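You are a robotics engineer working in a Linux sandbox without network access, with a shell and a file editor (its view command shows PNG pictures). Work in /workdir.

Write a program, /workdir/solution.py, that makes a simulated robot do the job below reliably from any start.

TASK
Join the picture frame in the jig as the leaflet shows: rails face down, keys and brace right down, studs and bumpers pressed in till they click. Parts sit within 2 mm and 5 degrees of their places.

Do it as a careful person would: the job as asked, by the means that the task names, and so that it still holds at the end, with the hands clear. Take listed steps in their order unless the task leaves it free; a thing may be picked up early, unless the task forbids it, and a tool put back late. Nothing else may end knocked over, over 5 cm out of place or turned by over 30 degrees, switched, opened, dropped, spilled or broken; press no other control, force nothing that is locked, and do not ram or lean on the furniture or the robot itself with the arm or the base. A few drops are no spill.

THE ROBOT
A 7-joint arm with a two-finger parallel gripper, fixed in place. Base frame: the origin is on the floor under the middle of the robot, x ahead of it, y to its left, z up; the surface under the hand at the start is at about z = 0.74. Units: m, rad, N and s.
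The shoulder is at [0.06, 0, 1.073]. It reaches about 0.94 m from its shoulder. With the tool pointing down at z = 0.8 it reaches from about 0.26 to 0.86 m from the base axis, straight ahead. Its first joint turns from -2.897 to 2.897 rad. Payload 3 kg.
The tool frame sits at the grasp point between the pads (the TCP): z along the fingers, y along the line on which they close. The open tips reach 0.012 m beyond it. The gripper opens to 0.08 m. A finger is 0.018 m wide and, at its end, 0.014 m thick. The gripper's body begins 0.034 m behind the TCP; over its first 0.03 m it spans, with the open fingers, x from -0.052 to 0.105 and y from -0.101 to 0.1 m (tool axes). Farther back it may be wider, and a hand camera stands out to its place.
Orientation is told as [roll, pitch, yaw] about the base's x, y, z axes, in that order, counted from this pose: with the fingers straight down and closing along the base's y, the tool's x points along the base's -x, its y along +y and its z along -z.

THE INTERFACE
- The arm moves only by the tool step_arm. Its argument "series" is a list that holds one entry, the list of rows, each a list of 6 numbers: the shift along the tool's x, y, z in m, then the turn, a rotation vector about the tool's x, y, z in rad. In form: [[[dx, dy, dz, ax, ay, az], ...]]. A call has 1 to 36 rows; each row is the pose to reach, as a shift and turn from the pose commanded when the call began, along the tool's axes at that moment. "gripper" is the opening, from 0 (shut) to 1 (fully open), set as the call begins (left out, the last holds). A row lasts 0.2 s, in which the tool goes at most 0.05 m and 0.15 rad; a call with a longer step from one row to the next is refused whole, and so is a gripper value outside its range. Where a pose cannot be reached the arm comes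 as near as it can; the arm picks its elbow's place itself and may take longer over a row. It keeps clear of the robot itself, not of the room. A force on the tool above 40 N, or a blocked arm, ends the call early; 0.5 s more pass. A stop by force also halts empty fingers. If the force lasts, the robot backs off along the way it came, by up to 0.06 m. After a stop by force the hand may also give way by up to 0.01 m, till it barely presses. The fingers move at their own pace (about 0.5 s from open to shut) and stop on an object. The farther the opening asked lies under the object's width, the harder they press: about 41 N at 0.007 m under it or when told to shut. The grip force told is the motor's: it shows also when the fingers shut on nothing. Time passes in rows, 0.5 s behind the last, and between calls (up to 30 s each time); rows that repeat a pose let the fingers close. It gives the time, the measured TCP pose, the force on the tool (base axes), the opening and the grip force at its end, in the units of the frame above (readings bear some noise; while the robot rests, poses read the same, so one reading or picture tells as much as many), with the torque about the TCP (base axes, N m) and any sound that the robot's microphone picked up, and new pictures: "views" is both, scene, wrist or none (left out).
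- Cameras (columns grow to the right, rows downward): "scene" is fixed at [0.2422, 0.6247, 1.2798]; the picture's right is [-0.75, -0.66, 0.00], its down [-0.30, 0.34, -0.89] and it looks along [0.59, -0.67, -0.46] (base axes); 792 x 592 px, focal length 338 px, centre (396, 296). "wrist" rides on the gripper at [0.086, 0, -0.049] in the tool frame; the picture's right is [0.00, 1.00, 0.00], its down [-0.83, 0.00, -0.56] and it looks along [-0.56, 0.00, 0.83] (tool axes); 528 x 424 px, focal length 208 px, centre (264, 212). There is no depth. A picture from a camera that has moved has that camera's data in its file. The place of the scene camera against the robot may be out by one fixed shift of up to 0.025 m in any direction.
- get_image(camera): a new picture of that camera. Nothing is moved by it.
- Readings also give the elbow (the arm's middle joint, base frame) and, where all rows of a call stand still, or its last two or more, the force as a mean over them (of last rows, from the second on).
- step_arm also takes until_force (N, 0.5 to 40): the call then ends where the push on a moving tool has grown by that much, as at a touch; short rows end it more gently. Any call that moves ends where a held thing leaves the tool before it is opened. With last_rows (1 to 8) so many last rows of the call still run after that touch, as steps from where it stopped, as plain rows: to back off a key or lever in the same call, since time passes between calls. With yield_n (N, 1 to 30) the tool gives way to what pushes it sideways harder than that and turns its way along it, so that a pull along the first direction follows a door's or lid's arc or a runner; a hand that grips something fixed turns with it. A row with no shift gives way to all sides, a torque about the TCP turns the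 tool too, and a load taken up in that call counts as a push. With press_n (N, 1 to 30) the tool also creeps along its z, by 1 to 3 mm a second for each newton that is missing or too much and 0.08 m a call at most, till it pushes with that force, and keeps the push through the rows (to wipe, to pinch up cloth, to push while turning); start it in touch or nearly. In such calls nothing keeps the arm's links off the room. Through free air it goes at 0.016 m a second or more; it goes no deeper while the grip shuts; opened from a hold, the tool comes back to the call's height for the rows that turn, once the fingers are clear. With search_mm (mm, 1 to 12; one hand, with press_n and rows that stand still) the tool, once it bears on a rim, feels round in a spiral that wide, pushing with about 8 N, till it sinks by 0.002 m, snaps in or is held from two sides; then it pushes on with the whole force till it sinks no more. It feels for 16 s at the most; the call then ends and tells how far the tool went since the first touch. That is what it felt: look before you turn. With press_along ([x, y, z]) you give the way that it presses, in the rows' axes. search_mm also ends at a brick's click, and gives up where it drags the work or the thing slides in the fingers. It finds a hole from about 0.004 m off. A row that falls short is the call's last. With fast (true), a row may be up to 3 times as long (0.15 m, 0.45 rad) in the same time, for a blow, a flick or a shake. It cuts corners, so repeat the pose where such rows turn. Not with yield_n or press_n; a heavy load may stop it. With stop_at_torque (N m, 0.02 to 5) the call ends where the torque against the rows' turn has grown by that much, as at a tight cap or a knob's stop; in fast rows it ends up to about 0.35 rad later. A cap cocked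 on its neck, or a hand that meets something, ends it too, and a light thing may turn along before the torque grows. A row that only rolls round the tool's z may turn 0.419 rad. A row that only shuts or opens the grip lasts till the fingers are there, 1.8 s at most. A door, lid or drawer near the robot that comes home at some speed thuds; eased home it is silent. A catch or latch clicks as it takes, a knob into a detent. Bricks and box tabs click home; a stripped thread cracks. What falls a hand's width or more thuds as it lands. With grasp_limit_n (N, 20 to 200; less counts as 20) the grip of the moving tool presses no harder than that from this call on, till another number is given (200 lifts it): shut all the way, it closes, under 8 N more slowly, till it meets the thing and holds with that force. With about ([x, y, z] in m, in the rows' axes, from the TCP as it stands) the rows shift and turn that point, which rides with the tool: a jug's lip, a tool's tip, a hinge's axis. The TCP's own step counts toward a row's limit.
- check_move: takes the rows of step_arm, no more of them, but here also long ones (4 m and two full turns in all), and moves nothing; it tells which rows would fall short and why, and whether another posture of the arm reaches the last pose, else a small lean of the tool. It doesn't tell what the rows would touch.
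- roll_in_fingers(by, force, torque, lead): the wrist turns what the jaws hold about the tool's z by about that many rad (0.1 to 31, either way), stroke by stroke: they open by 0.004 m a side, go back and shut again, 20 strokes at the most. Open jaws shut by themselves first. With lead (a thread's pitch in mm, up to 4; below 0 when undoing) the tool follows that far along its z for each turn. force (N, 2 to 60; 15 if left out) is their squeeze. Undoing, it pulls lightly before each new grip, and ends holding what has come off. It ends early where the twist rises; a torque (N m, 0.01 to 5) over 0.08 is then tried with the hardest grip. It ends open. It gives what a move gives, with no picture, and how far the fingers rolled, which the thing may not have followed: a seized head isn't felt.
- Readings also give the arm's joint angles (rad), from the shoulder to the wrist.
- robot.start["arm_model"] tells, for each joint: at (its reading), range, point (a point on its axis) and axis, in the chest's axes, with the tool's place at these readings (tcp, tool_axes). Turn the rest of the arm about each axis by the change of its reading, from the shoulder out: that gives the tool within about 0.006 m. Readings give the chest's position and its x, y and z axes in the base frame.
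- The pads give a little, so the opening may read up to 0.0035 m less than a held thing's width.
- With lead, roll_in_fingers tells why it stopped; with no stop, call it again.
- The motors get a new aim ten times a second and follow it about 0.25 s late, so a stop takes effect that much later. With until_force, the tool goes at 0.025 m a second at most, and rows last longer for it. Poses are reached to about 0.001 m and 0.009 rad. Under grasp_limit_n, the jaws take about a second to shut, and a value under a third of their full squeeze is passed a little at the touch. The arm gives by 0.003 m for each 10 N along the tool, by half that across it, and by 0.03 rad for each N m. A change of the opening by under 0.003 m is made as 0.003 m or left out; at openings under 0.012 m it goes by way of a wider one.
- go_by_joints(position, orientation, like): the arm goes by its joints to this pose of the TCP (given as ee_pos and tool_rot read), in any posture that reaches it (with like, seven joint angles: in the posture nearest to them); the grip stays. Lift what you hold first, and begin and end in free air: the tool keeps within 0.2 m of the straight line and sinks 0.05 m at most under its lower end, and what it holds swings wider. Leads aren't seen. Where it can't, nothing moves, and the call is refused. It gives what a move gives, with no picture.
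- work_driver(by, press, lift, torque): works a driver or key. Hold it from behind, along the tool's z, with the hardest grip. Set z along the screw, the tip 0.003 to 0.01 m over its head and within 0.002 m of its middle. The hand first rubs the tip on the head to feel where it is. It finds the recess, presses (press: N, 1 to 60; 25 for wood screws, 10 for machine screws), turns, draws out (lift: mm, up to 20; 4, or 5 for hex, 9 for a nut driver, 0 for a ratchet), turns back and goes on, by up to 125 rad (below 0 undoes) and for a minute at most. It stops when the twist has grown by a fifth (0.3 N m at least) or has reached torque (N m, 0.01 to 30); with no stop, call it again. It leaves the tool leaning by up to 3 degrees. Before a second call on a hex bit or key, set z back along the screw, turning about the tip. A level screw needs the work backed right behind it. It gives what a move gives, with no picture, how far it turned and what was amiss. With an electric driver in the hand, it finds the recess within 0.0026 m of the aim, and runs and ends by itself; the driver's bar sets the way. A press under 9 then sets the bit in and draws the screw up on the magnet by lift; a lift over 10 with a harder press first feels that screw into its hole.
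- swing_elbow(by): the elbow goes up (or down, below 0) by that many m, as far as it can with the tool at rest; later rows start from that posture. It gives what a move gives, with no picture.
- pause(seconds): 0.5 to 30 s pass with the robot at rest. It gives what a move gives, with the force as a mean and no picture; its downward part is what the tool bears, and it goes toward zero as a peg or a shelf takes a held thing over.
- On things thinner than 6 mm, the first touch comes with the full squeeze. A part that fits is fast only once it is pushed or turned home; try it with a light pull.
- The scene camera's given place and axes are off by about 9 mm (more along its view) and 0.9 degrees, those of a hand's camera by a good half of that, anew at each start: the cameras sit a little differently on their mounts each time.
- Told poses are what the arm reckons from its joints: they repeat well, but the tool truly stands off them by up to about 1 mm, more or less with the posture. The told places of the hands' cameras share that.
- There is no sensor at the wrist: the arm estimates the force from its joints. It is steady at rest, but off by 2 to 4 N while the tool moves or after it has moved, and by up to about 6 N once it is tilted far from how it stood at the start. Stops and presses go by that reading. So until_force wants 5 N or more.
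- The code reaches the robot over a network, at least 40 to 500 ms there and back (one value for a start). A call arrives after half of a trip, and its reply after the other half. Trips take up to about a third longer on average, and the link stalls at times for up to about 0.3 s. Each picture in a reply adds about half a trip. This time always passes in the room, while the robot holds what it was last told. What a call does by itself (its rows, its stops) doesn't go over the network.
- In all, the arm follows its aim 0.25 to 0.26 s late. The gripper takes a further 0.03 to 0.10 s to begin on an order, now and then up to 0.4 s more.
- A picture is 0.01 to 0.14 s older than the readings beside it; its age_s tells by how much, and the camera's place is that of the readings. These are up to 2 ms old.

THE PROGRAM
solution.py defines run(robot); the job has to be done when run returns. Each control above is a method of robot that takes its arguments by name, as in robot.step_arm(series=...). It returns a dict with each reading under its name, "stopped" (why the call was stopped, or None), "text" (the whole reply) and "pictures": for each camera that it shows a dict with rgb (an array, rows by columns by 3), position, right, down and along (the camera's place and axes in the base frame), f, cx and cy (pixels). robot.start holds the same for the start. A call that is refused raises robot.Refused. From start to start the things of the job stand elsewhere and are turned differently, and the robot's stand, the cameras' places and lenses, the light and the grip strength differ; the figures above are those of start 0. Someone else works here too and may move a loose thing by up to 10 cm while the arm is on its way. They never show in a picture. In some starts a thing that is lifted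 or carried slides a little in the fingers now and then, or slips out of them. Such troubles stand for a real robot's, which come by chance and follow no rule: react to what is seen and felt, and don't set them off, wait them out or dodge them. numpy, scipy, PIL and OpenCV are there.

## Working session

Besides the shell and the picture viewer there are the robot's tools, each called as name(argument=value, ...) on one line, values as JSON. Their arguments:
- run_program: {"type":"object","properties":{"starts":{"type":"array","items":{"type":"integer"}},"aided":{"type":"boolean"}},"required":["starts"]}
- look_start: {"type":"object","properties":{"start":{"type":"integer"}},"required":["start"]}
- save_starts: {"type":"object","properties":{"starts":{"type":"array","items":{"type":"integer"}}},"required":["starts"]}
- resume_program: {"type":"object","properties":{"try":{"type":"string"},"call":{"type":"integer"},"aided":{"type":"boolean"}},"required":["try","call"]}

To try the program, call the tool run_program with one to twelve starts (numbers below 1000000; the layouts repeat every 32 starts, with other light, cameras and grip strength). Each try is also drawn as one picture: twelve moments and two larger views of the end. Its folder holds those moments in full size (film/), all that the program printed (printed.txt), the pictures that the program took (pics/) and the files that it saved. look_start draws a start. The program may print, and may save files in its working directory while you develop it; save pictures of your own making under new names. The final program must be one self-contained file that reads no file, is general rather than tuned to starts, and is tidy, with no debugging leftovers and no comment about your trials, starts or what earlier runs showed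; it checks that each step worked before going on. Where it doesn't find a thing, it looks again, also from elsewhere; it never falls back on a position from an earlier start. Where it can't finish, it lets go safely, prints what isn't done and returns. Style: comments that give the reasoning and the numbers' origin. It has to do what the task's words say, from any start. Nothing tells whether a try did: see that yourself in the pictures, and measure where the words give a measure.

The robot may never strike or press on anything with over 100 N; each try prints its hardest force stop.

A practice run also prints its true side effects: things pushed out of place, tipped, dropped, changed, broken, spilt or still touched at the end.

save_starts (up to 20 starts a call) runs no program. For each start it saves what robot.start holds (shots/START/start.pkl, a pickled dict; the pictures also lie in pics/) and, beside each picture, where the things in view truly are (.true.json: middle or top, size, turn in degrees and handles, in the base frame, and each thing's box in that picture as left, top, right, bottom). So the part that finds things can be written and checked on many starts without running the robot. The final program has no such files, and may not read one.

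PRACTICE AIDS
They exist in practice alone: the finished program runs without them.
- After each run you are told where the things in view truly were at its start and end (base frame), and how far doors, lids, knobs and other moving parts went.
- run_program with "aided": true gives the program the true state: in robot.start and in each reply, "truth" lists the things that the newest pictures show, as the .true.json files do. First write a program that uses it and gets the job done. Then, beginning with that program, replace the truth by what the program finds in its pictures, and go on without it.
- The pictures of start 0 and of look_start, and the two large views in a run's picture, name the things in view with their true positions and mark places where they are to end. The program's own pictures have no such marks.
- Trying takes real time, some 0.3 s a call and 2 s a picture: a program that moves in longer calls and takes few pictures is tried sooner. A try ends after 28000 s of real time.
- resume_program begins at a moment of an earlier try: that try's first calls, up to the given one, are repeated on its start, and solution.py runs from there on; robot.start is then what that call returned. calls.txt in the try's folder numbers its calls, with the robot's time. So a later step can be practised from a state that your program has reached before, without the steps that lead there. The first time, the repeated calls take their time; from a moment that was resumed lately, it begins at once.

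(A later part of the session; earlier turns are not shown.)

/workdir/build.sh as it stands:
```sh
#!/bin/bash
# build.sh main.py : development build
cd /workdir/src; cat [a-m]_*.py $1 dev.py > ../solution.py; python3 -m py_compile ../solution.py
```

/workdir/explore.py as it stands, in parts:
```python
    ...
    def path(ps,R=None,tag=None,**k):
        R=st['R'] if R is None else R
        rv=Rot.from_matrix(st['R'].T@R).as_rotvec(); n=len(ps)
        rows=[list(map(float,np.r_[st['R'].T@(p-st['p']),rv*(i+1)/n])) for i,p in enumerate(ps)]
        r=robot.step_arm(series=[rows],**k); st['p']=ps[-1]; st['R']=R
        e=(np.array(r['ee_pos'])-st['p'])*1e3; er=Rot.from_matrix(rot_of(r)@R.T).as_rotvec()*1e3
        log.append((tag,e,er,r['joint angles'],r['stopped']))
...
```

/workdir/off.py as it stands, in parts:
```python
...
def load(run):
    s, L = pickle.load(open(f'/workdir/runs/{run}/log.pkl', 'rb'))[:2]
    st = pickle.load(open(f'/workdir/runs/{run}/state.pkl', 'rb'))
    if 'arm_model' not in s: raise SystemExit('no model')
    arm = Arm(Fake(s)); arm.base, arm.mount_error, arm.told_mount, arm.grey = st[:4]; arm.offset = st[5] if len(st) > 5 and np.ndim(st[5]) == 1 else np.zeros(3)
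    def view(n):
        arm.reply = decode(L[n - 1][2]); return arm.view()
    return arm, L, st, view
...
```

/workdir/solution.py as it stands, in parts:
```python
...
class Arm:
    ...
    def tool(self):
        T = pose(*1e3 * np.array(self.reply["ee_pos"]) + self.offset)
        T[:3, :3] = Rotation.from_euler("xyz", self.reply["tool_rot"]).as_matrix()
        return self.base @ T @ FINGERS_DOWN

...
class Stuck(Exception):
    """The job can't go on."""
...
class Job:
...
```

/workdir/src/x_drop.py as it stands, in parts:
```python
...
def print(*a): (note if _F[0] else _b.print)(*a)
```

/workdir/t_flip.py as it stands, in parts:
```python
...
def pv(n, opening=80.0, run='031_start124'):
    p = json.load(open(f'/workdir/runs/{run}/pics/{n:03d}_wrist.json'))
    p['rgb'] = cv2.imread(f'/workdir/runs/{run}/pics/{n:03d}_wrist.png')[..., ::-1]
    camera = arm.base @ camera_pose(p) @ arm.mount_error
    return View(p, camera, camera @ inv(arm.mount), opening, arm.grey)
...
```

run_program(starts=[164], aided=true)

```text
start 164: the program ran to its end; ended at 712 s after 313 calls; force stops 1, the hardest at 40 N; side effects: none; picture: runs/041_start164/film.png
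truly, at the start (base frame, m): bottom rail middle [0.25, 0.775, 0.759], turned 45.0 degrees; plain rail middle [0.303, 0.722, 0.759], turned 45.0 degrees; short rail middle [0.399, 0.705, 0.759], turned -126.0 degrees; short rail middle [0.706, 0.39, 0.759], turned 45.0 degrees; dovetail key middle [0.725, 0.138, 0.768], turned -45.0 degrees; dovetail key middle [0.76, 0.174, 0.768], turned -45.0 degrees; dovetail key middle [0.795, 0.209, 0.768], turned -45.0 degrees; dovetail key middle [0.831, 0.244, 0.768], turned -45.0 degrees; pine brace middle [0.86, 0.317, 0.756], turned 78.0 degrees; hanging stud middle [0.573, 0.281, 0.757], turned 79.0 degrees; rubber bumper middle [0.259, 0.552, 0.759], turned -69.0 degrees; hanging stud middle [0.697, 0.178, 0.757], turned 115.0 degrees; rubber bumper middle [0.343, 0.465, 0.759], turned 28.0 degrees; corner jig middle [0.52, 0.478, 0.759], turned -45.0 degrees; green work board middle [0.534, 0.492, 0.751], turned -45.0 degrees
truly, at the end (base frame, m): bottom rail middle [0.471, 0.428, 0.771], turned -45.0 degrees; plain rail middle [0.568, 0.527, 0.771], turned 135.0 degrees; short rail middle [0.449, 0.548, 0.771], turned -135.0 degrees; short rail middle [0.59, 0.408, 0.771], turned 45.0 degrees; dovetail key middle [0.401, 0.499, 0.775], turned -89.0 degrees; dovetail key middle [0.541, 0.359, 0.775], turned 2.0 degrees; dovetail key middle [0.498, 0.597, 0.775], turned 2.0 degrees; dovetail key middle [0.639, 0.457, 0.775], turned -90.0 degrees; pine brace middle [0.519, 0.478, 0.775], turned -45.0 degrees; hanging stud middle [0.448, 0.55, 0.786], turned 121.0 degrees; rubber bumper middle [0.513, 0.383, 0.784], turned -54.0 degrees; hanging stud middle [0.592, 0.406, 0.786], turned -47.0 degrees; rubber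 bumper middle [0.425, 0.47, 0.784], turned 28.0 degrees; corner jig middle [0.52, 0.478, 0.759], turned -45.0 degrees; green work board middle [0.534, 0.492, 0.751], turned -45.0 degrees; joining leaflet middle [0.724, 0.682, 0.873], turned -45.0 degrees
Trying again: the key is not where it was.
```

```bash
cd /workdir && grep -n "brace" runs/041_start164/notes.txt | head -20; n=$(grep -n "hold brace" runs/041_start164/notes.txt | head -1 | cut -d: -f1); sed -n "$((n-6)),$((n+45))p" runs/041_start164/notes.txt | cut -c1-260; grep -n -i "force\b.*stop\|stopped" runs/041_start164/notes.txt | head; cat src/dev.py
```

```text
53:#18 found brace [353.58 125.2    6.95] 32.53 up 1.00 0.87 True
375:#153 refresh brace [353.58 125.2    6.95] [354.44 124.66   7.32] 0.86
438:#176 hold brace direct [36.94 -0.   17.02] yaw 144.72 tilt 14.37 open 36.00 cost 5.45
441:#177 relocate brace [354.44 124.66   7.32] -> brace [354.25 125.44   7.26] 32.79 up 1.000 0.86
442:#177 hold brace direct [-14.43   0.    16.1 ] yaw -34.28 tilt -25.79 open 36.00 cost 4.66
446:#179 relocate brace [354.25 125.44   7.26] -> brace [354.58 124.62   7.08] 32.90 up 1.000 0.78
447:#179 hold brace direct [36.94 -0.   17.02] yaw 145.10 tilt 14.33 open 36.00 cost 5.41
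456:#185 in hand brace 1.00 [ 0.98 -0.34 -0.46] [ 0.03  0.68 -0.13] [TRUE [ 0.4 -0.9  1. ] tilt 0 vs 0]
459:#186 in hand brace 1.00 [ 0.  0. -0.] [-0.  0. -0.] [TRUE [-1.2  1.3  1.4] tilt 1 vs 0]
472:#193 left brace 0.24 [ 0.27 -0.35] []
481:#199 SEATED brace [-0.53 -1.22  0.01] [-0.   -0.   -0.36] 1.00
737:#312 SEATED brace [-0.12 -0.12  0.01] [-0.   -0.    0.19] 1.00
#175   run 7 [-3.96  7.89 72.04] -> [-4.26  7.76 71.7 ] [-0.20 0.40 -0.60] 79.80 {'gripper': 1.0}  []
#175   jig [0.24 0.  ] 0.09 1.00 2
#175   rail bottom rail [ 0.56 -0.25] 1.93 1.00 54
#176   run 6 [ -3.74 123.77  72.04] -> [ -3.71 124.43  71.82] [-0.40 0.90 -1.50] 79.80 {'gripper': 1.0}  []
#176   jig [0.01 1.65] -0.28 0.84 32
#176   rail plain rail [-1.56 -0.52] -0.95 1.00 42
#176 hold brace direct [36.94 -0.   17.02] yaw 144.72 tilt 14.37 open 36.00 cost 5.45
#177   run 19 [316.61  62.52 118.43] -> [316.61  62.69 118.5 ] [-1.00 0.20 0.90] 79.80 {'gripper': 1.0}  []
#177   fit bra 0.86 1.0, bra 0.86 1.0, bra 0.86 1.0, bra 0.86 1.0,
#177 relocate brace [354.44 124.66   7.32] -> brace [354.25 125.44   7.26] 32.79 up 1.000 0.86
#177 hold brace direct [-14.43   0.    16.1 ] yaw -34.28 tilt -25.79 open 36.00 cost 4.66
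#178   run 26 [335.94 110.91  57.2 ] -> [335.8  111.81  58.18] [0.30 -1.10 0.40] 79.80 {}  []
#179   run 4 [337.43 114.62  52.48] -> [337.02 114.14  51.88] [-0.40 -1.20 -0.30] 79.80 {}  []
#179   fit bra 0.78 1.0, bra 0.78 1.0, bra 0.78 1.0, bra 0.78 1.0,
#179 relocate brace [354.25 125.44   7.26] -> brace [354.58 124.62   7.08] 32.90 up 1.000 0.78
#179 hold brace direct [36.94 -0.   17.02] yaw 145.10 tilt 14.33 open 36.00 cost 5.41
#180   run 1 [337.02 114.14  51.88] -> [337.02 114.14  51.88] [-0.30 -1.30 -0.30] 36.10 {'gripper': 0.45}  []
#181   run 27 [316.29  88.6   37.02] -> [316.77  88.59  37.33] [-2.10 -0.80 -2.60] 36.10 {}  []
#182   run 4 [321.   102.88  35.37] -> [321.08 103.14  34.75] [-1.10 0.50 -0.70] 36.10 {}  []
#183   run 6 [321.   102.88  21.42] -> [321.32 103.36  21.45] [-1.60 -1.40 -1.20] 36.10 {'until_force': 8}  []
#184   run 4 [321.32 103.36  21.45] -> [321.17 103.22  21.35] [-1.10 -1.00 -0.40] 21.20 {'gripper': 0.0}  []
#184 grip 21.20 22.00 27.80 [ 0.31 -0.19  0.16 -0.    0.01 -0.  ]
#185   run 5 [321.17 103.22  33.35] -> [320.8  103.28  33.35] [-2.30 0.90 -2.50] 21.20 {}  []
#185   held [0.55 0.75 0.75] 1
#185 in hand brace 1.00 [ 0.98 -0.34 -0.46] [ 0.03  0.68 -0.13] [TRUE [ 0.4 -0.9  1. ] tilt 0 vs 0]
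#186   run 20 [-0.33 40.45 65.61] -> [-0.   40.55 66.94] [-2.20 -1.90 -1.40] 21.20 {}  []
#186   held [0.8  0.82 0.82] 0
#186 in hand brace 1.00 [ 0.  0. -0.] [-0.  0. -0.] [TRUE [-1.2  1.3  1.4] tilt 1 vs 0]
#187   run 1 [ 1.03 40.58 61.11] -> [ 0.92 40.48 61.14] [0.90 1.50 -1.80] 21.20 {}  []
#188   run 3 [ 1.03 40.58 57.61] -> [ 0.86 40.27 57.44] [-0.30 1.00 -2.90] 21.20 {}  []
#188   hover 2.50 0.75
#189   run 3 [ 1.03 40.58 55.11] -> [ 1.08 40.77 55.14] [1.10 0.90 -1.90] 21.20 {}  []
#189   hover 0 0.54
#190   run 2 [ 1.03 40.58 55.11] -> [ 0.93 40.77 55.04] [0.40 1.20 0.00] 21.20 {}  []
#190   hover 0 0.52
#191   run 2 [ 1.03 40.58 55.11] -> [ 1.08 40.77 55.04] [-0.50 -0.10 -1.20] 21.20 {}  []
#191   hover 0 0.61
#192   run 2 [ 1.03 40.58 55.11] -> [ 1.08 40.77 54.84] [-1.70 -0.30 -2.80] 21.20 {}  []
#192   hover 0 0.65
#193   run 14 [ 1.03 40.58 41.61] -> [ 1.37 40.36 41.84] [-1.20 -1.40 -0.90] 21.20 {'until_force': 5}  []
#193 left brace 0.24 [ 0.27 -0.35] []
#194   run 4 [ 1.37 40.36 41.84] -> [ 1.37 40.36 41.84] [-1.20 -1.40 -0.90] 27.10 {'gripper': 0.33999999999999997}  []
#195   run 3 [ 1.37 40.36 66.84] -> [ 1.34 40.33 67.24] [0.00 -0.20 -1.60] 27.10 {}  []
#196   run 3 [ 0.  0. 58.] -> [ 0.17  0.04 57.9 ] [-2.10 0.80 -1.20] 0.00 {'gripper': 0.0}  []
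#197   run 11 [ 0.  0. 42.] -> [-0.37  0.2  44.7 ] [-2.40 -1.40 2.70] 0.00 {'until_force': 6}  []
#197 touch -0.30
#198   run 6 [-0.37  0.2  74.7 ] -> [-0.27 -0.54 72.1 ] [-1.20 0.30 -3.00] 0.00 {}  []
#199   run 5 [-3.96 72.89 87.04] -> [-4.12 72.79 86.57] [-2.00 1.30 -1.40] 80.00 {'gripper': 1.0}  []
#199   jig [0. 0.] 0.00 0.00 0
#199 SEATED brace [-0.53 -1.22  0.01] [-0.   -0.   -0.36] 1.00
#199 checkpoint
#199 hold stud indirect [-3.  12.3  5.7] yaw -41.14 tilt 0.00 open 38.60 cost 5.41
14:#11   run 12 [ 0.  0. 18.] -> [ 0.15  0.01 24.97] [-0.60 0.90 -0.40] 0.00 {'until_force': 6} stopped in row 9: the force on the tool changed by []
119:#36   run 14 [  0.  -71.5  42. ] -> [  0.14 -71.79  44.63] [-0.10 0.60 0.10] 0.00 {'until_force': 6} stopped in row 14: the force on the tool changed b []
155:#54   run 13 [ 0.  71.5 42. ] -> [ 0.39 71.61 44.87] [-0.90 -1.80 -0.40] 0.00 {'until_force': 6} stopped in row 13: the force on the tool changed b []
191:#72   run 14 [-101.5    0.    42. ] -> [-101.56    0.04   44.56] [-2.00 -1.40 0.30] 0.00 {'until_force': 6} stopped in row 14: the force on the tool changed b []
227:#90   run 14 [101.5   0.   42. ] -> [101.17   0.15  44.84] [-2.20 0.90 0.60] 0.00 {'until_force': 6} stopped in row 14: the force on the tool changed b []
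268:#108   run 15 [-99. -69.  42.] -> [-98.92 -68.42  44.59] [-1.20 0.70 -0.10] 0.00 {'until_force': 6} stopped in row 15: the force on the tool changed b []
311:#127   run 15 [ 99. -69.  42.] -> [ 98.86 -68.72  44.66] [-3.00 0.30 -1.30] 0.00 {'until_force': 6} stopped in row 15: the force on the tool changed b []
358:#148   run 15 [99. 69. 42.] -> [98.88 69.95 44.81] [-0.80 0.50 -1.80] 0.00 {'until_force': 6} stopped in row 15: the force on the tool changed b []
425:#172   run 15 [-99.  69.  42.] -> [-99.11  69.47  44.44] [-1.30 -0.70 0.50] 0.00 {'until_force': 6} stopped in row 15: the force on the tool changed b []
544:#230   run 13 [-101.5    0.    58. ] -> [-101.65    0.8    61.86] [0.90 -1.10 0.20] 0.00 {'until_force': 6} stopped in row 13: the force on the tool changed b []


# ---- development harness
import pickle as _pickle, time as _time, traceback as _tb
STD = {'stopped','text','time_s','ee_pos','tool_rot','contact_force','ft_torque','grip_width','gripper_force','joint angles','elbow',"joints allow a turn about the tool's z of",'chest position','chest axes','pictures','truth','mean force'}
_LOG = []
_F = [None]
def _fmt(a):
    if isinstance(a, np.ndarray): return np.array2string(a, precision=2, suppress_small=True, max_line_width=300, separator=' ')
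    if isinstance(a, (float, np.floating)): return '%.2f' % a
    if isinstance(a, list): return '[' + ' '.join(_fmt(b) for b in a) + ']'
    return str(a)
def note(*a):
    s = '#%d ' % (len(_LOG) + _BASE[0]) + ' '.join(_fmt(x) for x in a)
    if _F[0]: _F[0].write(s + '\n'); _F[0].flush()
    else: print(s)
class _Rec:
    def __init__(s, r):
        s._r = r; s.start = {**(RESUME[2] if RESUME else {}), **{k: v for k, v in r.start.items() if k != 'pictures' or not RESUME}}; s.Refused = r.Refused
    def __getattr__(s, n):
        f = getattr(s._r, n)
        def g(**k):
            r = f(**k); d = dict(r)
            d['pictures'] = {c: {**p, 'rgb': cv2.imencode('.png', p['rgb'])[1]} for c, p in (r.get('pictures') or {}).items()}
            _LOG.append((n, k, d)); return r
        return g
def save_state(job):
    a = job.arm; _pickle.dump((a.base, a.mount_error, a.told_mount, a.grey, [], a.offset), open('state.pkl', 'wb'))
_CK = {}
def checkpoint(job):
    a = job.arm
    _CK[len(_LOG) + _BASE[0]] = _pickle.dumps(dict(arm={k: v for k, v in vars(a).items() if k not in ('robot', 'reply', 'load')},
        load=a.load and (next(n for n, s in SHAPES.items() if s is a.load[0]), a.load[1]),
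        loose=[(p.name, p.pose) for p in job.loose], seats=[s.part and s.part.pose for s in job.seats], lost_at=job.lost_at, jig=job.jig.pose, taken_for=job.taken_for and job.seats.index(job.taken_for), taken_at=job.taken_at))
    note('checkpoint')
_BASE = [0]
RESUME = None
def resumed(job):
    if not RESUME: return False
    d = _pickle.loads(RESUME[1]); vars(job.arm).update(d['arm']); _BASE[0] = RESUME[0]
    job.arm.load = d['load'] and (SHAPES[d['load'][0]], d['load'][1])
    job.loose = [Part(*p) for p in d['loose']]; job.lost_at, job.taken_at = d['lost_at'], d['taken_at']
    job.shift_jig(d['jig']); job.taken_for = None if d['taken_for'] is None else job.seats[d['taken_for']]
    for s, T in zip(job.seats, d['seats']): s.part = None if T is None else Part(s.name, T, fixed=True)
    return True
_NM = {'key': 'dovetail key', 'brace': 'pine brace', 'stud': 'hanging stud', 'bumper': 'rubber bumper'}
def true_hold(arm, name):
    out = []
    for t in arm.reply.get('truth', []):
        if t['name'] == _NM.get(name, name) and arm.reply.get('pictures'):
            T = arm.tool @ arm.load[1]
            d = arm.tool[:3, :3].T @ (apply(arm.base, 1e3 * np.array(t['centre'])) - apply(T, arm.load[0].middle))
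            if np.linalg.norm(d) < 25: out += ['TRUE', d.round(1), 'tilt', t['tilt'], 'vs', int(round(np.degrees(np.arccos(np.clip(T[2, 2], -1, 1)))))]
    return out
_run = run
def run(robot):
    _F[0] = open('notes.txt', 'w'); t = _time.process_time()
    try: _run(_Rec(robot))
    except Exception: note(_tb.format_exc()); print(_tb.format_exc()[-600:])
    finally:
        note('cpu', _time.process_time() - t)
        _pickle.dump((dict(robot.start), _LOG), open('log.pkl', 'wb')); _pickle.dump(_CK, open('ck.pkl', 'wb'))
```

```bash
cd /workdir && cat src/c_arm.py
```

```text
# ---------------------------------------------------------------- the arm

FINGERS_DOWN = np.diag([-1.0, 1.0, -1.0, 1.0])
TIP = 12.0          # the fingertips lie this far beyond the TCP
# The last joint's range, less a margin, as the hand's heading off the arm's own direction.
YAW_RANGE = (-1.9, 3.5)
STRETCH = 713.0     # shoulder to wrist; the arm is straight at 719


class Mishap(Exception):
    """A step went wrong in a way that calls for a new look and another try."""


def hand(x, y, z, yaw, tilt=0.0):
    """Tool pose with the camera behind as seen along `yaw`; a positive tilt lifts the camera."""
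    return flat(x, y, z, yaw) @ pitched(tilt) @ FINGERS_DOWN


def yaw_of(tool):
    return np.arctan2(-tool[0, 1], tool[1, 1])


class Arm:
    """The robot's controls in the working frame."""

    def __init__(self, robot):
        self.robot, self.reply = robot, robot.start
        self.base = np.eye(4)
        self.grey = None
        self.model = {key: np.array(value) for key, value in robot.start["arm_model"].items()}
        self.chest = pose(*1e3 * np.array(robot.start["chest position"]))
        self.chest[:3, :3] = np.array(robot.start["chest axes"]).T
        # How the camera sits against its told pose, and the TCP against its told place.
        self.mount_error, self.offset = np.eye(4), np.zeros(3)
        self.told_mount = inv(self.tool) @ camera_pose(robot.start["pictures"]["wrist"])
        self.load = None        # the held part's shape and its pose in the tool's frame
        self.clicked = False

    @property
    def tool(self):
        T = pose(*1e3 * np.array(self.reply["ee_pos"]) + self.offset)
        T[:3, :3] = Rotation.from_euler("xyz", self.reply["tool_rot"]).as_matrix()
        return self.base @ T @ FINGERS_DOWN

    @property
    def shoulder(self):
        return apply(self.base @ self.chest, 1e3 * self.model["point"][0])

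    @property
    def opening(self):
        return 1e3 * self.reply["grip_width"]

    @property
    def stopped(self):
        return self.reply["stopped"] or ""

    @property
    def mount(self):
        return self.told_mount @ self.mount_error

    def view(self):
        """The hand camera's picture of the last reply, or a new one."""
        pictures = self.reply.get("pictures") or self.robot.get_image(camera="wrist")["pictures"]
        camera = self.base @ camera_pose(pictures["wrist"]) @ self.mount_error
        view = View(pictures["wrist"], camera, camera @ inv(self.mount), self.opening, self.grey)
        if self.load:
            view.load = self.load[0], view.tool @ self.load[1]
        return view

    def bearing(self, point):
        x, y = np.subtract(point[:2], self.shoulder[:2])
        return np.arctan2(y, x)

    def wrist_yaw(self, tool):
        """The hand's heading off the arm's direction, cut in the middle of what it can't reach."""
        return wrap(yaw_of(tool) - self.bearing(tool[:3, 3]), np.mean(YAW_RANGE) - PI)

    def stretch(self, tool):
        """Shoulder to wrist, which the arm's model puts 207 behind the TCP and 88 off its axis."""
        way = self.shoulder - apply(tool, (0, 0, -207))
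        along = way @ tool[:3, 2]
        return np.hypot(along, np.sqrt(way @ way - along ** 2) - 88)

    def within_reach(self, tool, limit):
        """A pose drawn toward the robot till the arm's stretch is within a limit."""
        bearing = self.bearing(tool[:3, 3])
        for _ in range(20):
            excess = self.stretch(tool) - limit
            if excess < 0.5:
                break
            tool = pose(-excess * np.cos(bearing), -excess * np.sin(bearing)) @ tool
        return tool

    def joints_for(self, tool):
        """Joint angles that reach a pose with the elbow straight up, or None."""
        goal, model = inv(self.base @ self.chest) @ tool, self.model
        rest = pose(*1e3 * model["tcp"])
        rest[:3, :3] = model["tool_axes"].T
        x, y = goal[:2, 3] - 1e3 * model["point"][0, :2]
        # Damped Newton steps from a middling posture; 300 mm count like a radian.
        q = np.array([np.arctan2(y, x), 0.6, 0, 1.7, 0, 1.1, -self.wrist_yaw(tool)])
        for _ in range(25):
            T, lines = np.eye(4), []
            for angle, point, axis in zip(q - model["at"], 1e3 * model["point"], model["axis"]):
                lines.append((apply(T, point), T[:3, :3] @ axis))
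                T = T @ pose(*point, angle * axis) @ pose(*-point)
            T = T @ rest
            error = np.r_[(goal - T)[:3, 3] / 300, twist(goal @ inv(T))[3:]]
            if np.linalg.norm(error) < 2e-3:
                low, high = model["range"].T
                return q if np.all((q > low + 0.12) & (q < high - 0.12)) else None
            points, axes = np.array(lines).transpose(1, 0, 2)
            J = np.c_[np.cross(axes, T[:3, 3] - points) / 300, axes].T
            J[:, 2] = 0
            step = J.T @ np.linalg.solve(J @ J.T + 1e-4 * np.eye(6), error)
            q += step * min(1, 0.4 / np.abs(step).max())
        return None

    def reaches(self, tool):
        """Within reach and, if tilted, clear of the straight wrist, where the arm follows badly."""
        q = self.joints_for(tool) if self.stretch(tool) < STRETCH else None
        return q is not None and (q[5] > 0.25 or tool[2, 2] < -0.98)

    def elbow_astray(self):
        """Straight moves let the elbow wander off, till joints run out."""
        return abs(self.reply["joint angles"][2]) > 0.35

    def raise_elbow(self):
        """Sets the elbow straight up.  If that is refused, the arm goes on as it is."""
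        tool, q = self.tool, self.joints_for(self.tool)
        if q is None or not self.elbow_astray():
            return
        tool = inv(self.base) @ tool @ FINGERS_DOWN
        try:
            self.reply = self.robot.go_by_joints(
                position=(tool[:3, 3] / 1e3).tolist(), like=q.tolist(),
                orientation=Rotation.from_matrix(tool[:3, :3]).as_euler("xyz").tolist())
            note("  elbow", q, self.reply["joint angles"], self.stopped)  #D
        except self.robot.Refused:
            pass

    def run(self, poses, opening=None, look=False, **options):
        """Goes through poses, one a row.  Rows count from the measured pose, which takes out
        the arm's standing error."""
        if opening is not None:
            options["gripper"] = float(np.clip(opening / 80, 0, 1))
        start = inv(self.tool)
        rows = [(twist(start @ T) * (1e-3, 1e-3, 1e-3, 1, 1, 1)).tolist() for T in poses]
        try:
            self.reply = self.robot.step_arm(series=[rows], views="wrist" if look else "none", **options)
        except self.robot.Refused as refusal:
            raise Mishap(f"a move was refused: {refusal}") from refusal
        self.clicked |= any(word in str(self.reply.get("heard")) for word in ("snap", "click"))
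        note("  run", len(rows), twist(poses[-1])[:3], "->", twist(self.tool)[:3], self.reply["contact_force"], round(self.opening, 1), {k: v for k, v in options.items() if k != "press_along"}, self.stopped[:50], [(k, v) for k, v in self.reply.items() if k not in STD and not k.startswith("stop")])  #D

    def line(self, start, goal, step, turn=0.13):
        """Poses from start to goal, turning the hand the way round that its joint allows.
        A row may go 50 mm and 0.15 rad at most."""
        # A tilted hand swings the wrist outward as it turns, so the way may have to bend inward.
        limit = max(STRETCH - 6, self.stretch(start), self.stretch(goal))
        way = goal[:3, 3] - start[:3, 3]
        yaw = (self.wrist_yaw(goal) - self.wrist_yaw(start)
               + wrap(self.bearing(goal[:3, 3]) - self.bearing(start[:3, 3])))
        lean = twist(inv(flat(0, 0, 0, yaw) @ start) @ goal)[3:]
        count = int(max(np.linalg.norm(way) / step, (abs(yaw) + np.linalg.norm(lean)) / turn)) + 1
        poses = []
        for s in np.arange(1, count + 1) / count:
            T = flat(0, 0, 0, s * yaw) @ start @ pose(turn=s * lean)
            T[:3, 3] = start[:3, 3] + s * way
            poses.append(self.within_reach(T, limit))
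        return poses

    def move(self, *goals, step=36.0, rest=0, look=False, **options):
        """Moves straight from goal to goal, `step` mm a row.  False if it was stopped."""
        poses = [self.tool]
        for goal in goals:
            poses += self.line(poses[-1], goal, step)
        # A picture may be 0.14 s older than the readings: the arm has to be at rest by then.
        poses = poses[1:] + poses[-1:] * max(rest, 2 * look)
        while poses:
            # Calls are cut so that no row turns by more than half a turn from their start.
            turned = np.cumsum([np.linalg.norm(twist(inv(a) @ b)[3:])
                                for a, b in zip([self.tool] + poses, poses[:36])])
            count = int(np.sum(turned < 3.0))
            self.run(poses[:count], look=look and count == len(poses), **options)
            poses = poses[count:]
            if self.stopped:
                return False
        return True

    def travel(self, goal, height, **options):
        """Goes to a pose by way of a safe height of the TCP."""
        here = self.tool
        way = [raised(T, height - T[2, 3]) for T in (here, goal) if T[2, 3] < height - 1]
        return self.move(*way, goal, **options)

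    def camera_at(self, x, y, z, yaw, tilt=0.0):
        """Tool pose that puts the camera at a point, or as near to it as the arm reaches."""
        tool = hand(0, 0, 0, yaw, tilt)
        tool[:3, 3] = (x, y, z) - (tool @ self.mount)[:3, 3]
        return self.within_reach(tool, STRETCH - 14)
```

```bash
cd /workdir && ls runs/041_start164/pics | grep wrist.png | tr '\n' ' ' | sed 's/_wrist.png//g'; echo; python3 - <<'E'
import pickle
s,L=pickle.load(open('/workdir/runs/041_start164/log.pkl','rb'))
print([i+1 for i,(n,k,d) in enumerate(L) if d.get('pictures')])
for i,(n,k,d) in enumerate(L):
    if d.get('stopped') and 'changed by' not in d['stopped']: print(i+1,n,d['stopped'][:150])
E
cat resume.py; sed -n 140,200p runs/040_start164/calls.txt | tr '\n' ';'
```

```text
000 001 002 004 005 007 008 010 011 013 018 020 021 022 024 025 029 030 037 038 052 053 055 061 062 075 076 077 083 085 097 098 099 105 106 118 119 120 126 127 139 140 141 147 148 160 161 163 168 169 184 185 186 187 188 189 195 196 210 211 212 213 216 223 224 238 239 240 255 256 262 263 275 276 277 290 291 296 297 314 315 316 321 322 337 338 339 344 345 357 358 359 
[1, 2, 3, 4, 5, 6, 7, 8, 9, 13, 14, 15, 16, 17, 18, 21, 22, 27, 28, 38, 39, 40, 45, 46, 56, 57, 58, 63, 64, 74, 75, 76, 81, 82, 92, 93, 94, 99, 100, 110, 111, 112, 117, 118, 129, 130, 131, 136, 137, 150, 151, 152, 153, 154, 155, 160, 161, 174, 175, 176, 177, 179, 185, 186, 199, 200, 201, 215, 216, 221, 222, 233, 234, 235, 247, 248, 253, 254, 269, 270, 271, 276, 277, 291, 292, 293, 298, 299, 310, 311, 312]
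262 step_arm stopped in row 3: it sank and bears again, or is held from two sides; the commanded pose is now the measured one
267 step_arm stopped in row 5: the force on the tool passed its limit at 40 N (the readings are from after the stop); the commanded pose is now the measured one
"""resume.py RUN CALL: dev build that goes on from that checkpoint"""
import pickle, sys, subprocess
run, call = sys.argv[1], int(sys.argv[2])
subprocess.run(['/workdir/build.sh'] + sys.argv[3:])
ck = pickle.load(open(f'/workdir/runs/{run}/ck.pkl', 'rb'))
if call not in ck: raise SystemExit(str(sorted(ck)))
s = pickle.load(open(f'/workdir/runs/{run}/log.pkl', 'rb'))[0]
keep = {k: s[k] for k in ('arm_model', 'chest position', 'chest axes')}
keep['pictures'] = {c: {**p, 'rgb': p['rgb'][:2, :2]} for c, p in s['pictures'].items()}
open('/workdir/solution.py', 'a').write(f'\nRESUME = _pickle.loads({pickle.dumps((call, ck[call], keep))!r})\n')
140 323.9 s step_arm;141 325.3 s step_arm;142 326.7 s step_arm;143 327.8 s step_arm;144 329.0 s step_arm;145 330.2 s step_arm;146 332.6 s step_arm;147 334.3 s step_arm;148 335.7 s step_arm;149 338.3 s step_arm;150 342.4 s step_arm;151 344.3 s step_arm;152 345.9 s step_arm;153 348.9 s step_arm;154 350.9 s step_arm;155 352.7 s step_arm;156 353.9 s step_arm;157 356.1 s step_arm;158 357.9 s step_arm;159 359.6 s step_arm;160 364.4 s step_arm;161 365.8 s step_arm;162 367.2 s step_arm;163 368.6 s step_arm;164 369.8 s step_arm;165 370.9 s step_arm;166 372.1 s step_arm;167 374.3 s step_arm;168 376.0 s step_arm;169 377.4 s step_arm;170 379.6 s step_arm;171 383.9 s step_arm;172 385.9 s step_arm;173 387.5 s step_arm;174 389.8 s step_arm;175 392.0 s step_arm;176 395.2 s step_arm;177 398.7 s step_arm;178 400.4 s step_arm;179 401.6 s step_arm;180 403.4 s step_arm;181 405.1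 s step_arm;182 406.9 s step_arm;183 412.7 s step_arm;184 415.7 s step_arm;185 416.9 s step_arm;186 418.2 s step_arm;187 419.6 s step_arm;188 420.8 s step_arm;189 422.0 s step_arm;190 423.1 s step_arm;191 425.2 s step_arm;192 428.3 s step_arm;193 430.5 s step_arm;194 432.7 s step_arm;195 434.9 s step_arm;196 440.7 s step_arm;197 442.5 s step_arm;198 444.2 s step_arm;199 450.1 s step_arm;200 452.2 s step_arm;
```

```bash
cd /workdir && cat build.sh && cat > /tmp/x_tilt.py <<'E'

_bh = bar_holds
def bar_holds(part):
    for h in _bh(part):
        if part.name != "brace" or h.tool[2, 0] < -0.4:
            yield h
_fill = Job.fill
def fill(self, seat):
    if seat.name == "stud" or seat.tries > 1: raise Stuck("enough")
    _fill(self, seat)
Job.fill = fill
E
cp /tmp/x_tilt.py src/x_tilt.py; python3 resume.py 041_start164 174 x_tilt.py; tail -c 300 solution.py | head -c 100; grep -n "^_bh\|^_run = \|^RESUME" solution.py | cut -c1-60
```

```text
#!/bin/bash
# build.sh main.py : development build
cd /workdir/src; cat [a-m]_*.py $1 dev.py > ../solution.py; python3 -m py_compile ../solution.py
fjM\xf3\x8eSt\xea\xbf\x94t\x94bh_G@i\xfc\xcc\xcc\xcc\xcc\xcd\x8c\x02cx\x94G@p\x80\x00\x00\x00\x00\x02229:_bh = bar_holds
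2275:RESUME = None
2293:_run = run
2302:RESUME = _pickle.loads(b'\x80\x04\x95\xd9\x18\x00\x00\x
```

resume_program(try="040_start164", call=173, aided=true)

```text
start 164: the program ran to its end; ended at 451 s after 27 calls; force stops 0; side effects: none; picture: runs/042_start164/film.png
truly, at the start (base frame, m): bottom rail middle [0.25, 0.775, 0.759], turned 45.0 degrees; plain rail middle [0.303, 0.722, 0.759], turned 45.0 degrees; short rail middle [0.399, 0.705, 0.759], turned -126.0 degrees; short rail middle [0.706, 0.39, 0.759], turned 45.0 degrees; dovetail key middle [0.725, 0.138, 0.768], turned -45.0 degrees; dovetail key middle [0.76, 0.174, 0.768], turned -45.0 degrees; dovetail key middle [0.795, 0.209, 0.768], turned -45.0 degrees; dovetail key middle [0.831, 0.244, 0.768], turned -45.0 degrees; pine brace middle [0.86, 0.317, 0.756], turned 78.0 degrees; hanging stud middle [0.573, 0.281, 0.757], turned 79.0 degrees; rubber bumper middle [0.259, 0.552, 0.759], turned -69.0 degrees; hanging stud middle [0.697, 0.178, 0.757], turned 115.0 degrees; rubber bumper middle [0.343, 0.465, 0.759], turned 28.0 degrees; corner jig middle [0.52, 0.478, 0.759], turned -45.0 degrees; green work board middle [0.534, 0.492, 0.751], turned -45.0 degrees
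truly, at the end (base frame, m): bottom rail middle [0.471, 0.428, 0.771], turned -45.0 degrees; plain rail middle [0.569, 0.526, 0.771], turned 135.0 degrees; short rail middle [0.45, 0.548, 0.771], turned -135.0 degrees; short rail middle [0.59, 0.407, 0.771], turned 45.0 degrees; dovetail key middle [0.499, 0.596, 0.775], turned -1.0 degrees; dovetail key middle [0.639, 0.456, 0.775], turned -90.0 degrees; pine brace middle [0.52, 0.477, 0.775], turned -45.0 degrees; rubber bumper middle [0.259, 0.552, 0.759], turned -69.0 degrees; rubber bumper middle [0.343, 0.465, 0.759], turned 28.0 degrees; corner jig middle [0.52, 0.478, 0.759], turned -45.0 degrees; green work board middle [0.534, 0.492, 0.751], turned -45.0 degrees; joining leaflet middle [0.724, 0.682, 0.873], turned -45.0 degrees
Giving up: enough.  Not done: stud, stud, bumper, bumper
```

```bash
cd /workdir && cut -c1-220 runs/042_start164/notes.txt; cat runs/042_start164/calls.txt | tail -28 | tr '\n' ';'
```

```text
#174 checkpoint
#175   run 7 [-3.96  7.89 72.04] -> [-3.42  7.75 71.9 ] [0.40 -0.70 -0.30] 79.80 {'gripper': 1.0}  []
#175   jig [0.97 0.  ] 0.35 1.00 2
#175   rail bottom rail [0.98 0.13] -0.42 1.00 57
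#176   run 6 [ -3.74 123.77  72.04] -> [ -4.07 124.22  71.92] [-1.90 0.40 -1.40] 79.80 {'gripper': 1.0}  []
#176   jig [1.01 0.3 ] -1.01 0.94 33
#176   rail plain rail [-1.55 -0.6 ] -2.01 1.00 42
#176 hold brace direct [-14.43   0.    16.1 ] yaw -34.50 tilt -25.83 open 36.00 cost 5.06
#177   run 11 [298.34  70.01 118.43] -> [298.61  68.93 116.88] [0.10 0.90 -0.10] 79.80 {'gripper': 1.0}  []
#177   fit bra 0.90 1.0, bra 0.90 1.0, bra 0.90 1.0, bra 0.90 1.0,
#177 relocate brace [354.44 124.66   7.32] -> brace [354.97 125.18   7.44] 32.76 up 1.000 0.90
#177 hold brace direct [-14.43   0.    16.1 ] yaw -34.26 tilt -25.87 open 36.00 cost 5.14
#178   run 11 [338.14 114.34  52.63] -> [336.74 114.57  52.18] [-2.90 -1.40 -1.80] 79.80 {}  []
#178   fit bra 0.90 1.0, bra 0.90 1.0, bra 0.90 1.0, bra 0.90 1.0,
#178 relocate brace [354.97 125.18   7.44] -> brace [354.62 124.67   7.34] 32.87 up 1.000 0.90
#178 hold brace direct [-14.43  -0.    16.1 ] yaw -34.15 tilt -25.92 open 36.00 cost 5.01
#179   run 1 [336.74 114.57  52.18] -> [336.74 114.57  52.38] [-2.90 -1.30 -1.80] 36.10 {'gripper': 0.45}  []
#180   run 2 [337.79 113.8   35.37] -> [338.24 113.52  35.68] [-3.50 1.60 0.20] 36.10 {}  []
#181   run 6 [337.79 113.8   22.51] -> [338.12 113.96  22.58] [-1.70 -0.80 -0.70] 36.10 {'until_force': 8}  []
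#182   run 4 [338.12 113.96  22.58] -> [338.05 114.03  22.68] [-1.90 -0.90 -1.00] 21.20 {'gripper': 0.0}  []
#182 grip 21.20 22.00 27.90 [-0.39  0.05 -0.01 -0.    0.    0.  ]
#183   run 5 [338.05 114.03  34.68] -> [337.9  114.16  34.58] [-0.30 0.70 -4.20] 21.20 {}  []
#183   held [0.58 0.86 0.86] 1
#183 in hand brace 1.00 [-0.41 -0.46  0.14] [-0.04  0.11 -0.2 ] [TRUE [-0.7  1.3  1.5] tilt 0 vs 0]
#184   run 24 [95.36 46.55 64.71] -> [95.49 46.47 64.08] [0.60 -1.40 -0.40] 21.20 {}  []
#185   run 11 [ 0.46 20.1  67.34] -> [ 0.25 19.69 66.82] [-0.90 -0.60 -1.90] 21.20 {}  []
#185   held [0.82 0.83 0.83] 0
#185 in hand brace 1.00 [ 0. -0.  0.] [ 0. -0. -0.] [TRUE [-0.2  0.1  1.2] tilt 1 vs 0]
#186   run 1 [ 1.81 20.46 62.84] -> [ 1.11 20.26 63.02] [-0.50 1.40 -1.50] 21.20 {}  []
#187   run 3 [ 1.81 20.46 59.34] -> [ 2.6  20.61 58.92] [-2.40 0.90 -3.80] 21.20 {}  []
#187   hover 2.50 0.95
#188   run 3 [ 1.81 20.46 56.84] -> [ 1.83 20.68 56.92] [-1.70 -0.40 -4.00] 21.20 {}  []
#188   hover 0 0.51
#189   run 2 [ 1.81 20.46 56.84] -> [ 1.9  20.61 56.92] [-2.90 0.40 -3.10] 21.20 {}  []
#189   hover 0 0.32
#190   run 14 [ 1.81 20.46 43.34] -> [ 1.76 20.33 55.12] [-1.10 -0.60 -1.10] 21.20 {'until_force': 5} stopped in row 5: the force on the tool changed by []
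#191   run 12 [ 1.83 19.47 55.12] -> [ 1.83 20.54 55.02] [-0.60 0.80 1.50] 21.20 {'press_n': 2.0}  []
#191 searched 11.68 [0.02 0.08]
#192   run 12 [ 0.53 21.44 55.02] -> [ 0.56 20.55 53.02] [-1.10 0.50 -2.30] 21.20 {'press_n': 2.0}  []
#192 searched 9.68 [-1.25  0.09]
#193   run 12 [ 3.19 21.03 53.02] -> [ 1.14 20.84 41.02] [-4.50 0.10 3.30] 21.20 {'press_n': 2.0}  []
#193 searched -2.32 [-0.67  0.38]
#193 left brace -2.32 [ 1.35 -0.67] []
#194   run 4 [ 1.14 20.84 41.02] -> [ 1.07 20.92 41.12] [-1.30 -1.10 -1.20] 27.10 {'gripper': 0.33999999999999997}  []
#195   run 3 [ 1.07 20.92 66.12] -> [ 3.51 20.67 64.73] [-1.00 -0.10 -3.80] 27.10 {}  []
#196   run 26 [ 0.25  1.48 58.48] -> [ 0.61  1.88 58.5 ] [-1.80 -0.10 -1.30] 0.00 {'gripper': 0.0}  []
#197   run 2 [ 0.  0. 58.] -> [-0.18 -0.17 57.8 ] [-0.60 1.80 -0.20] 0.00 {'gripper': 0.0}  []
#198   run 11 [ 0.  0. 42.] -> [-0.37  0.06 44.6 ] [-0.80 0.90 -1.50] 0.00 {'until_force': 6} stopped in row 11: the force on the tool changed b []
#198 touch -0.40
#199   run 6 [-0.37  0.06 74.6 ] -> [-0.13 -0.12 74.5 ] [-0.80 -0.30 -1.60] 0.00 {}  []
#200   run 5 [-3.96 72.89 87.04] -> [-4.62 72.44 86.57] [-0.50 -0.30 -3.80] 80.00 {'gripper': 1.0}  []
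#200   jig [0. 0.] 0.00 0.00 0
#200 SEATED brace [-0.15 -1.95  0.01] [-0.   -0.    0.07] 1.00
#200 checkpoint
#201   run 2 [ -4.62  72.44 150.  ] -> [ -4.    72.8  150.67] [-0.60 0.10 -1.20] 80.00 {}  []
#201 cpu 0.96
173 387.5 s step_arm;174 390.0 s step_arm;175 392.2 s step_arm;176 395.4 s step_arm;177 398.7 s step_arm;178 400.2 s step_arm;179 401.4 s step_arm;180 403.4 s step_arm;181 405.1 s step_arm;182 406.9 s step_arm;183 412.8 s step_arm;184 415.7 s step_arm;185 416.9 s step_arm;186 418.3 s step_arm;187 419.7 s step_arm;188 420.8 s step_arm;189 422.6 s step_arm;190 425.8 s step_arm;191 429.0 s step_arm;192 432.1 s step_arm;193 434.3 s step_arm;194 435.7 s step_arm;195 441.7 s step_arm;196 442.9 s step_arm;197 446.1 s step_arm;198 448.1 s step_arm;199 449.9 s step_arm;200 451.2 s step_arm;
```

```bash
cd /workdir && python3 - <<'E'
import glob,re,os
rows=[]
for f in sorted(glob.glob('runs/*/notes.txt'),key=os.path.getmtime):
    L=open(f).read().splitlines(); hold=None; s=[]
    for l in L:
        m=re.match(r'#\d+ hold brace (\w+) \[(.*?)\] yaw (\S+) tilt (\S+)',l)
        if m: hold=m.groups(); s=[]
        if ' searched ' in l: s.append(l.split()[2])
        if ' hover ' in l: s=[]
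        m=re.match(r'#\d+ left brace (\S+)',l)
        if m and hold: rows.append((f.split('/')[1],hold,s,m.group(1)))
import collections
c=collections.Counter()
for r,h,s,l in rows:
    if int(r[:3])<20: continue
    t=round(float(h[3])/7)*7
    c[(t,bool(s))]+=1
    if s or float(l)>1.5: print(r,h,s,l)
print(sorted(c.items()))
E
```

```text
020_start58 ('direct', '-7.87  0.    9.6 ', '27.40', '-14.24') ['11.84', '12.14', '6.65'] 6.35
021_start49 ('direct', '-20.    0.    5.5', '0.88', '0.01') ['10.92', '7.52'] 0.12
025_start100 ('direct', '-40.    0.    5.5', '12.24', '-0.04') ['-0.72'] -0.72
025_start101 ('direct', '-10.   -0.    5.5', '-38.38', '0.07') ['11.33', '8.53', '6.93'] 0.53
025_start102 ('direct', '20.   0.   5.5', '171.08', '-0.02') ['3.99'] 0.09
026_start109 ('direct', ' 0.  -0.   5.5', '2.17', '-0.09') ['10.32', '-1.48'] -1.48
026_start110 ('direct', '0.  0.  5.5', '25.27', '0.05') ['8.24', '0.04'] 0.04
030_start115 ('direct', '-0.   0.   5.5', '61.46', '0.10') ['-1.85'] -1.85
030_start121 ('direct', '-0.   0.   5.5', '25.19', '-0.10') ['2.33'] 0.63
030_start118 ('direct', '0.  0.  5.5', '28.87', '-0.08') ['7.49'] 0.79
032_start124 ('direct', '-10.    0.    5.5', '20.61', '-0.03') ['4.45'] -0.25
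034_start140 ('direct', '0.  0.  5.5', '23.31', '0.02') ['1.65'] 0.25
034_start136 ('direct', '-20.   -0.    5.5', '22.88', '0.05') ['6.76'] -0.34
036_start151 ('direct', '-0.   0.   5.5', '25.27', '0.04') ['0.52'] 0.52
036_start149 ('direct', '-0.   0.   5.5', '23.38', '0.09') ['10.29', '0.19'] 0.19
038_start163 ('direct', '-0.   0.   5.5', '12.90', '0.15') ['0.13'] 0.13
042_start164 ('direct', '-14.43  -0.    16.1 ', '-34.15', '-25.92') ['11.68', '9.68', '-2.32'] -2.32
[((-28, True), 1), ((-14, False), 1), ((-14, True), 1), ((-7, False), 1), ((0, False), 34), ((0, True), 15), ((14, False), 9), ((21, False), 1), ((28, False), 2)]
```

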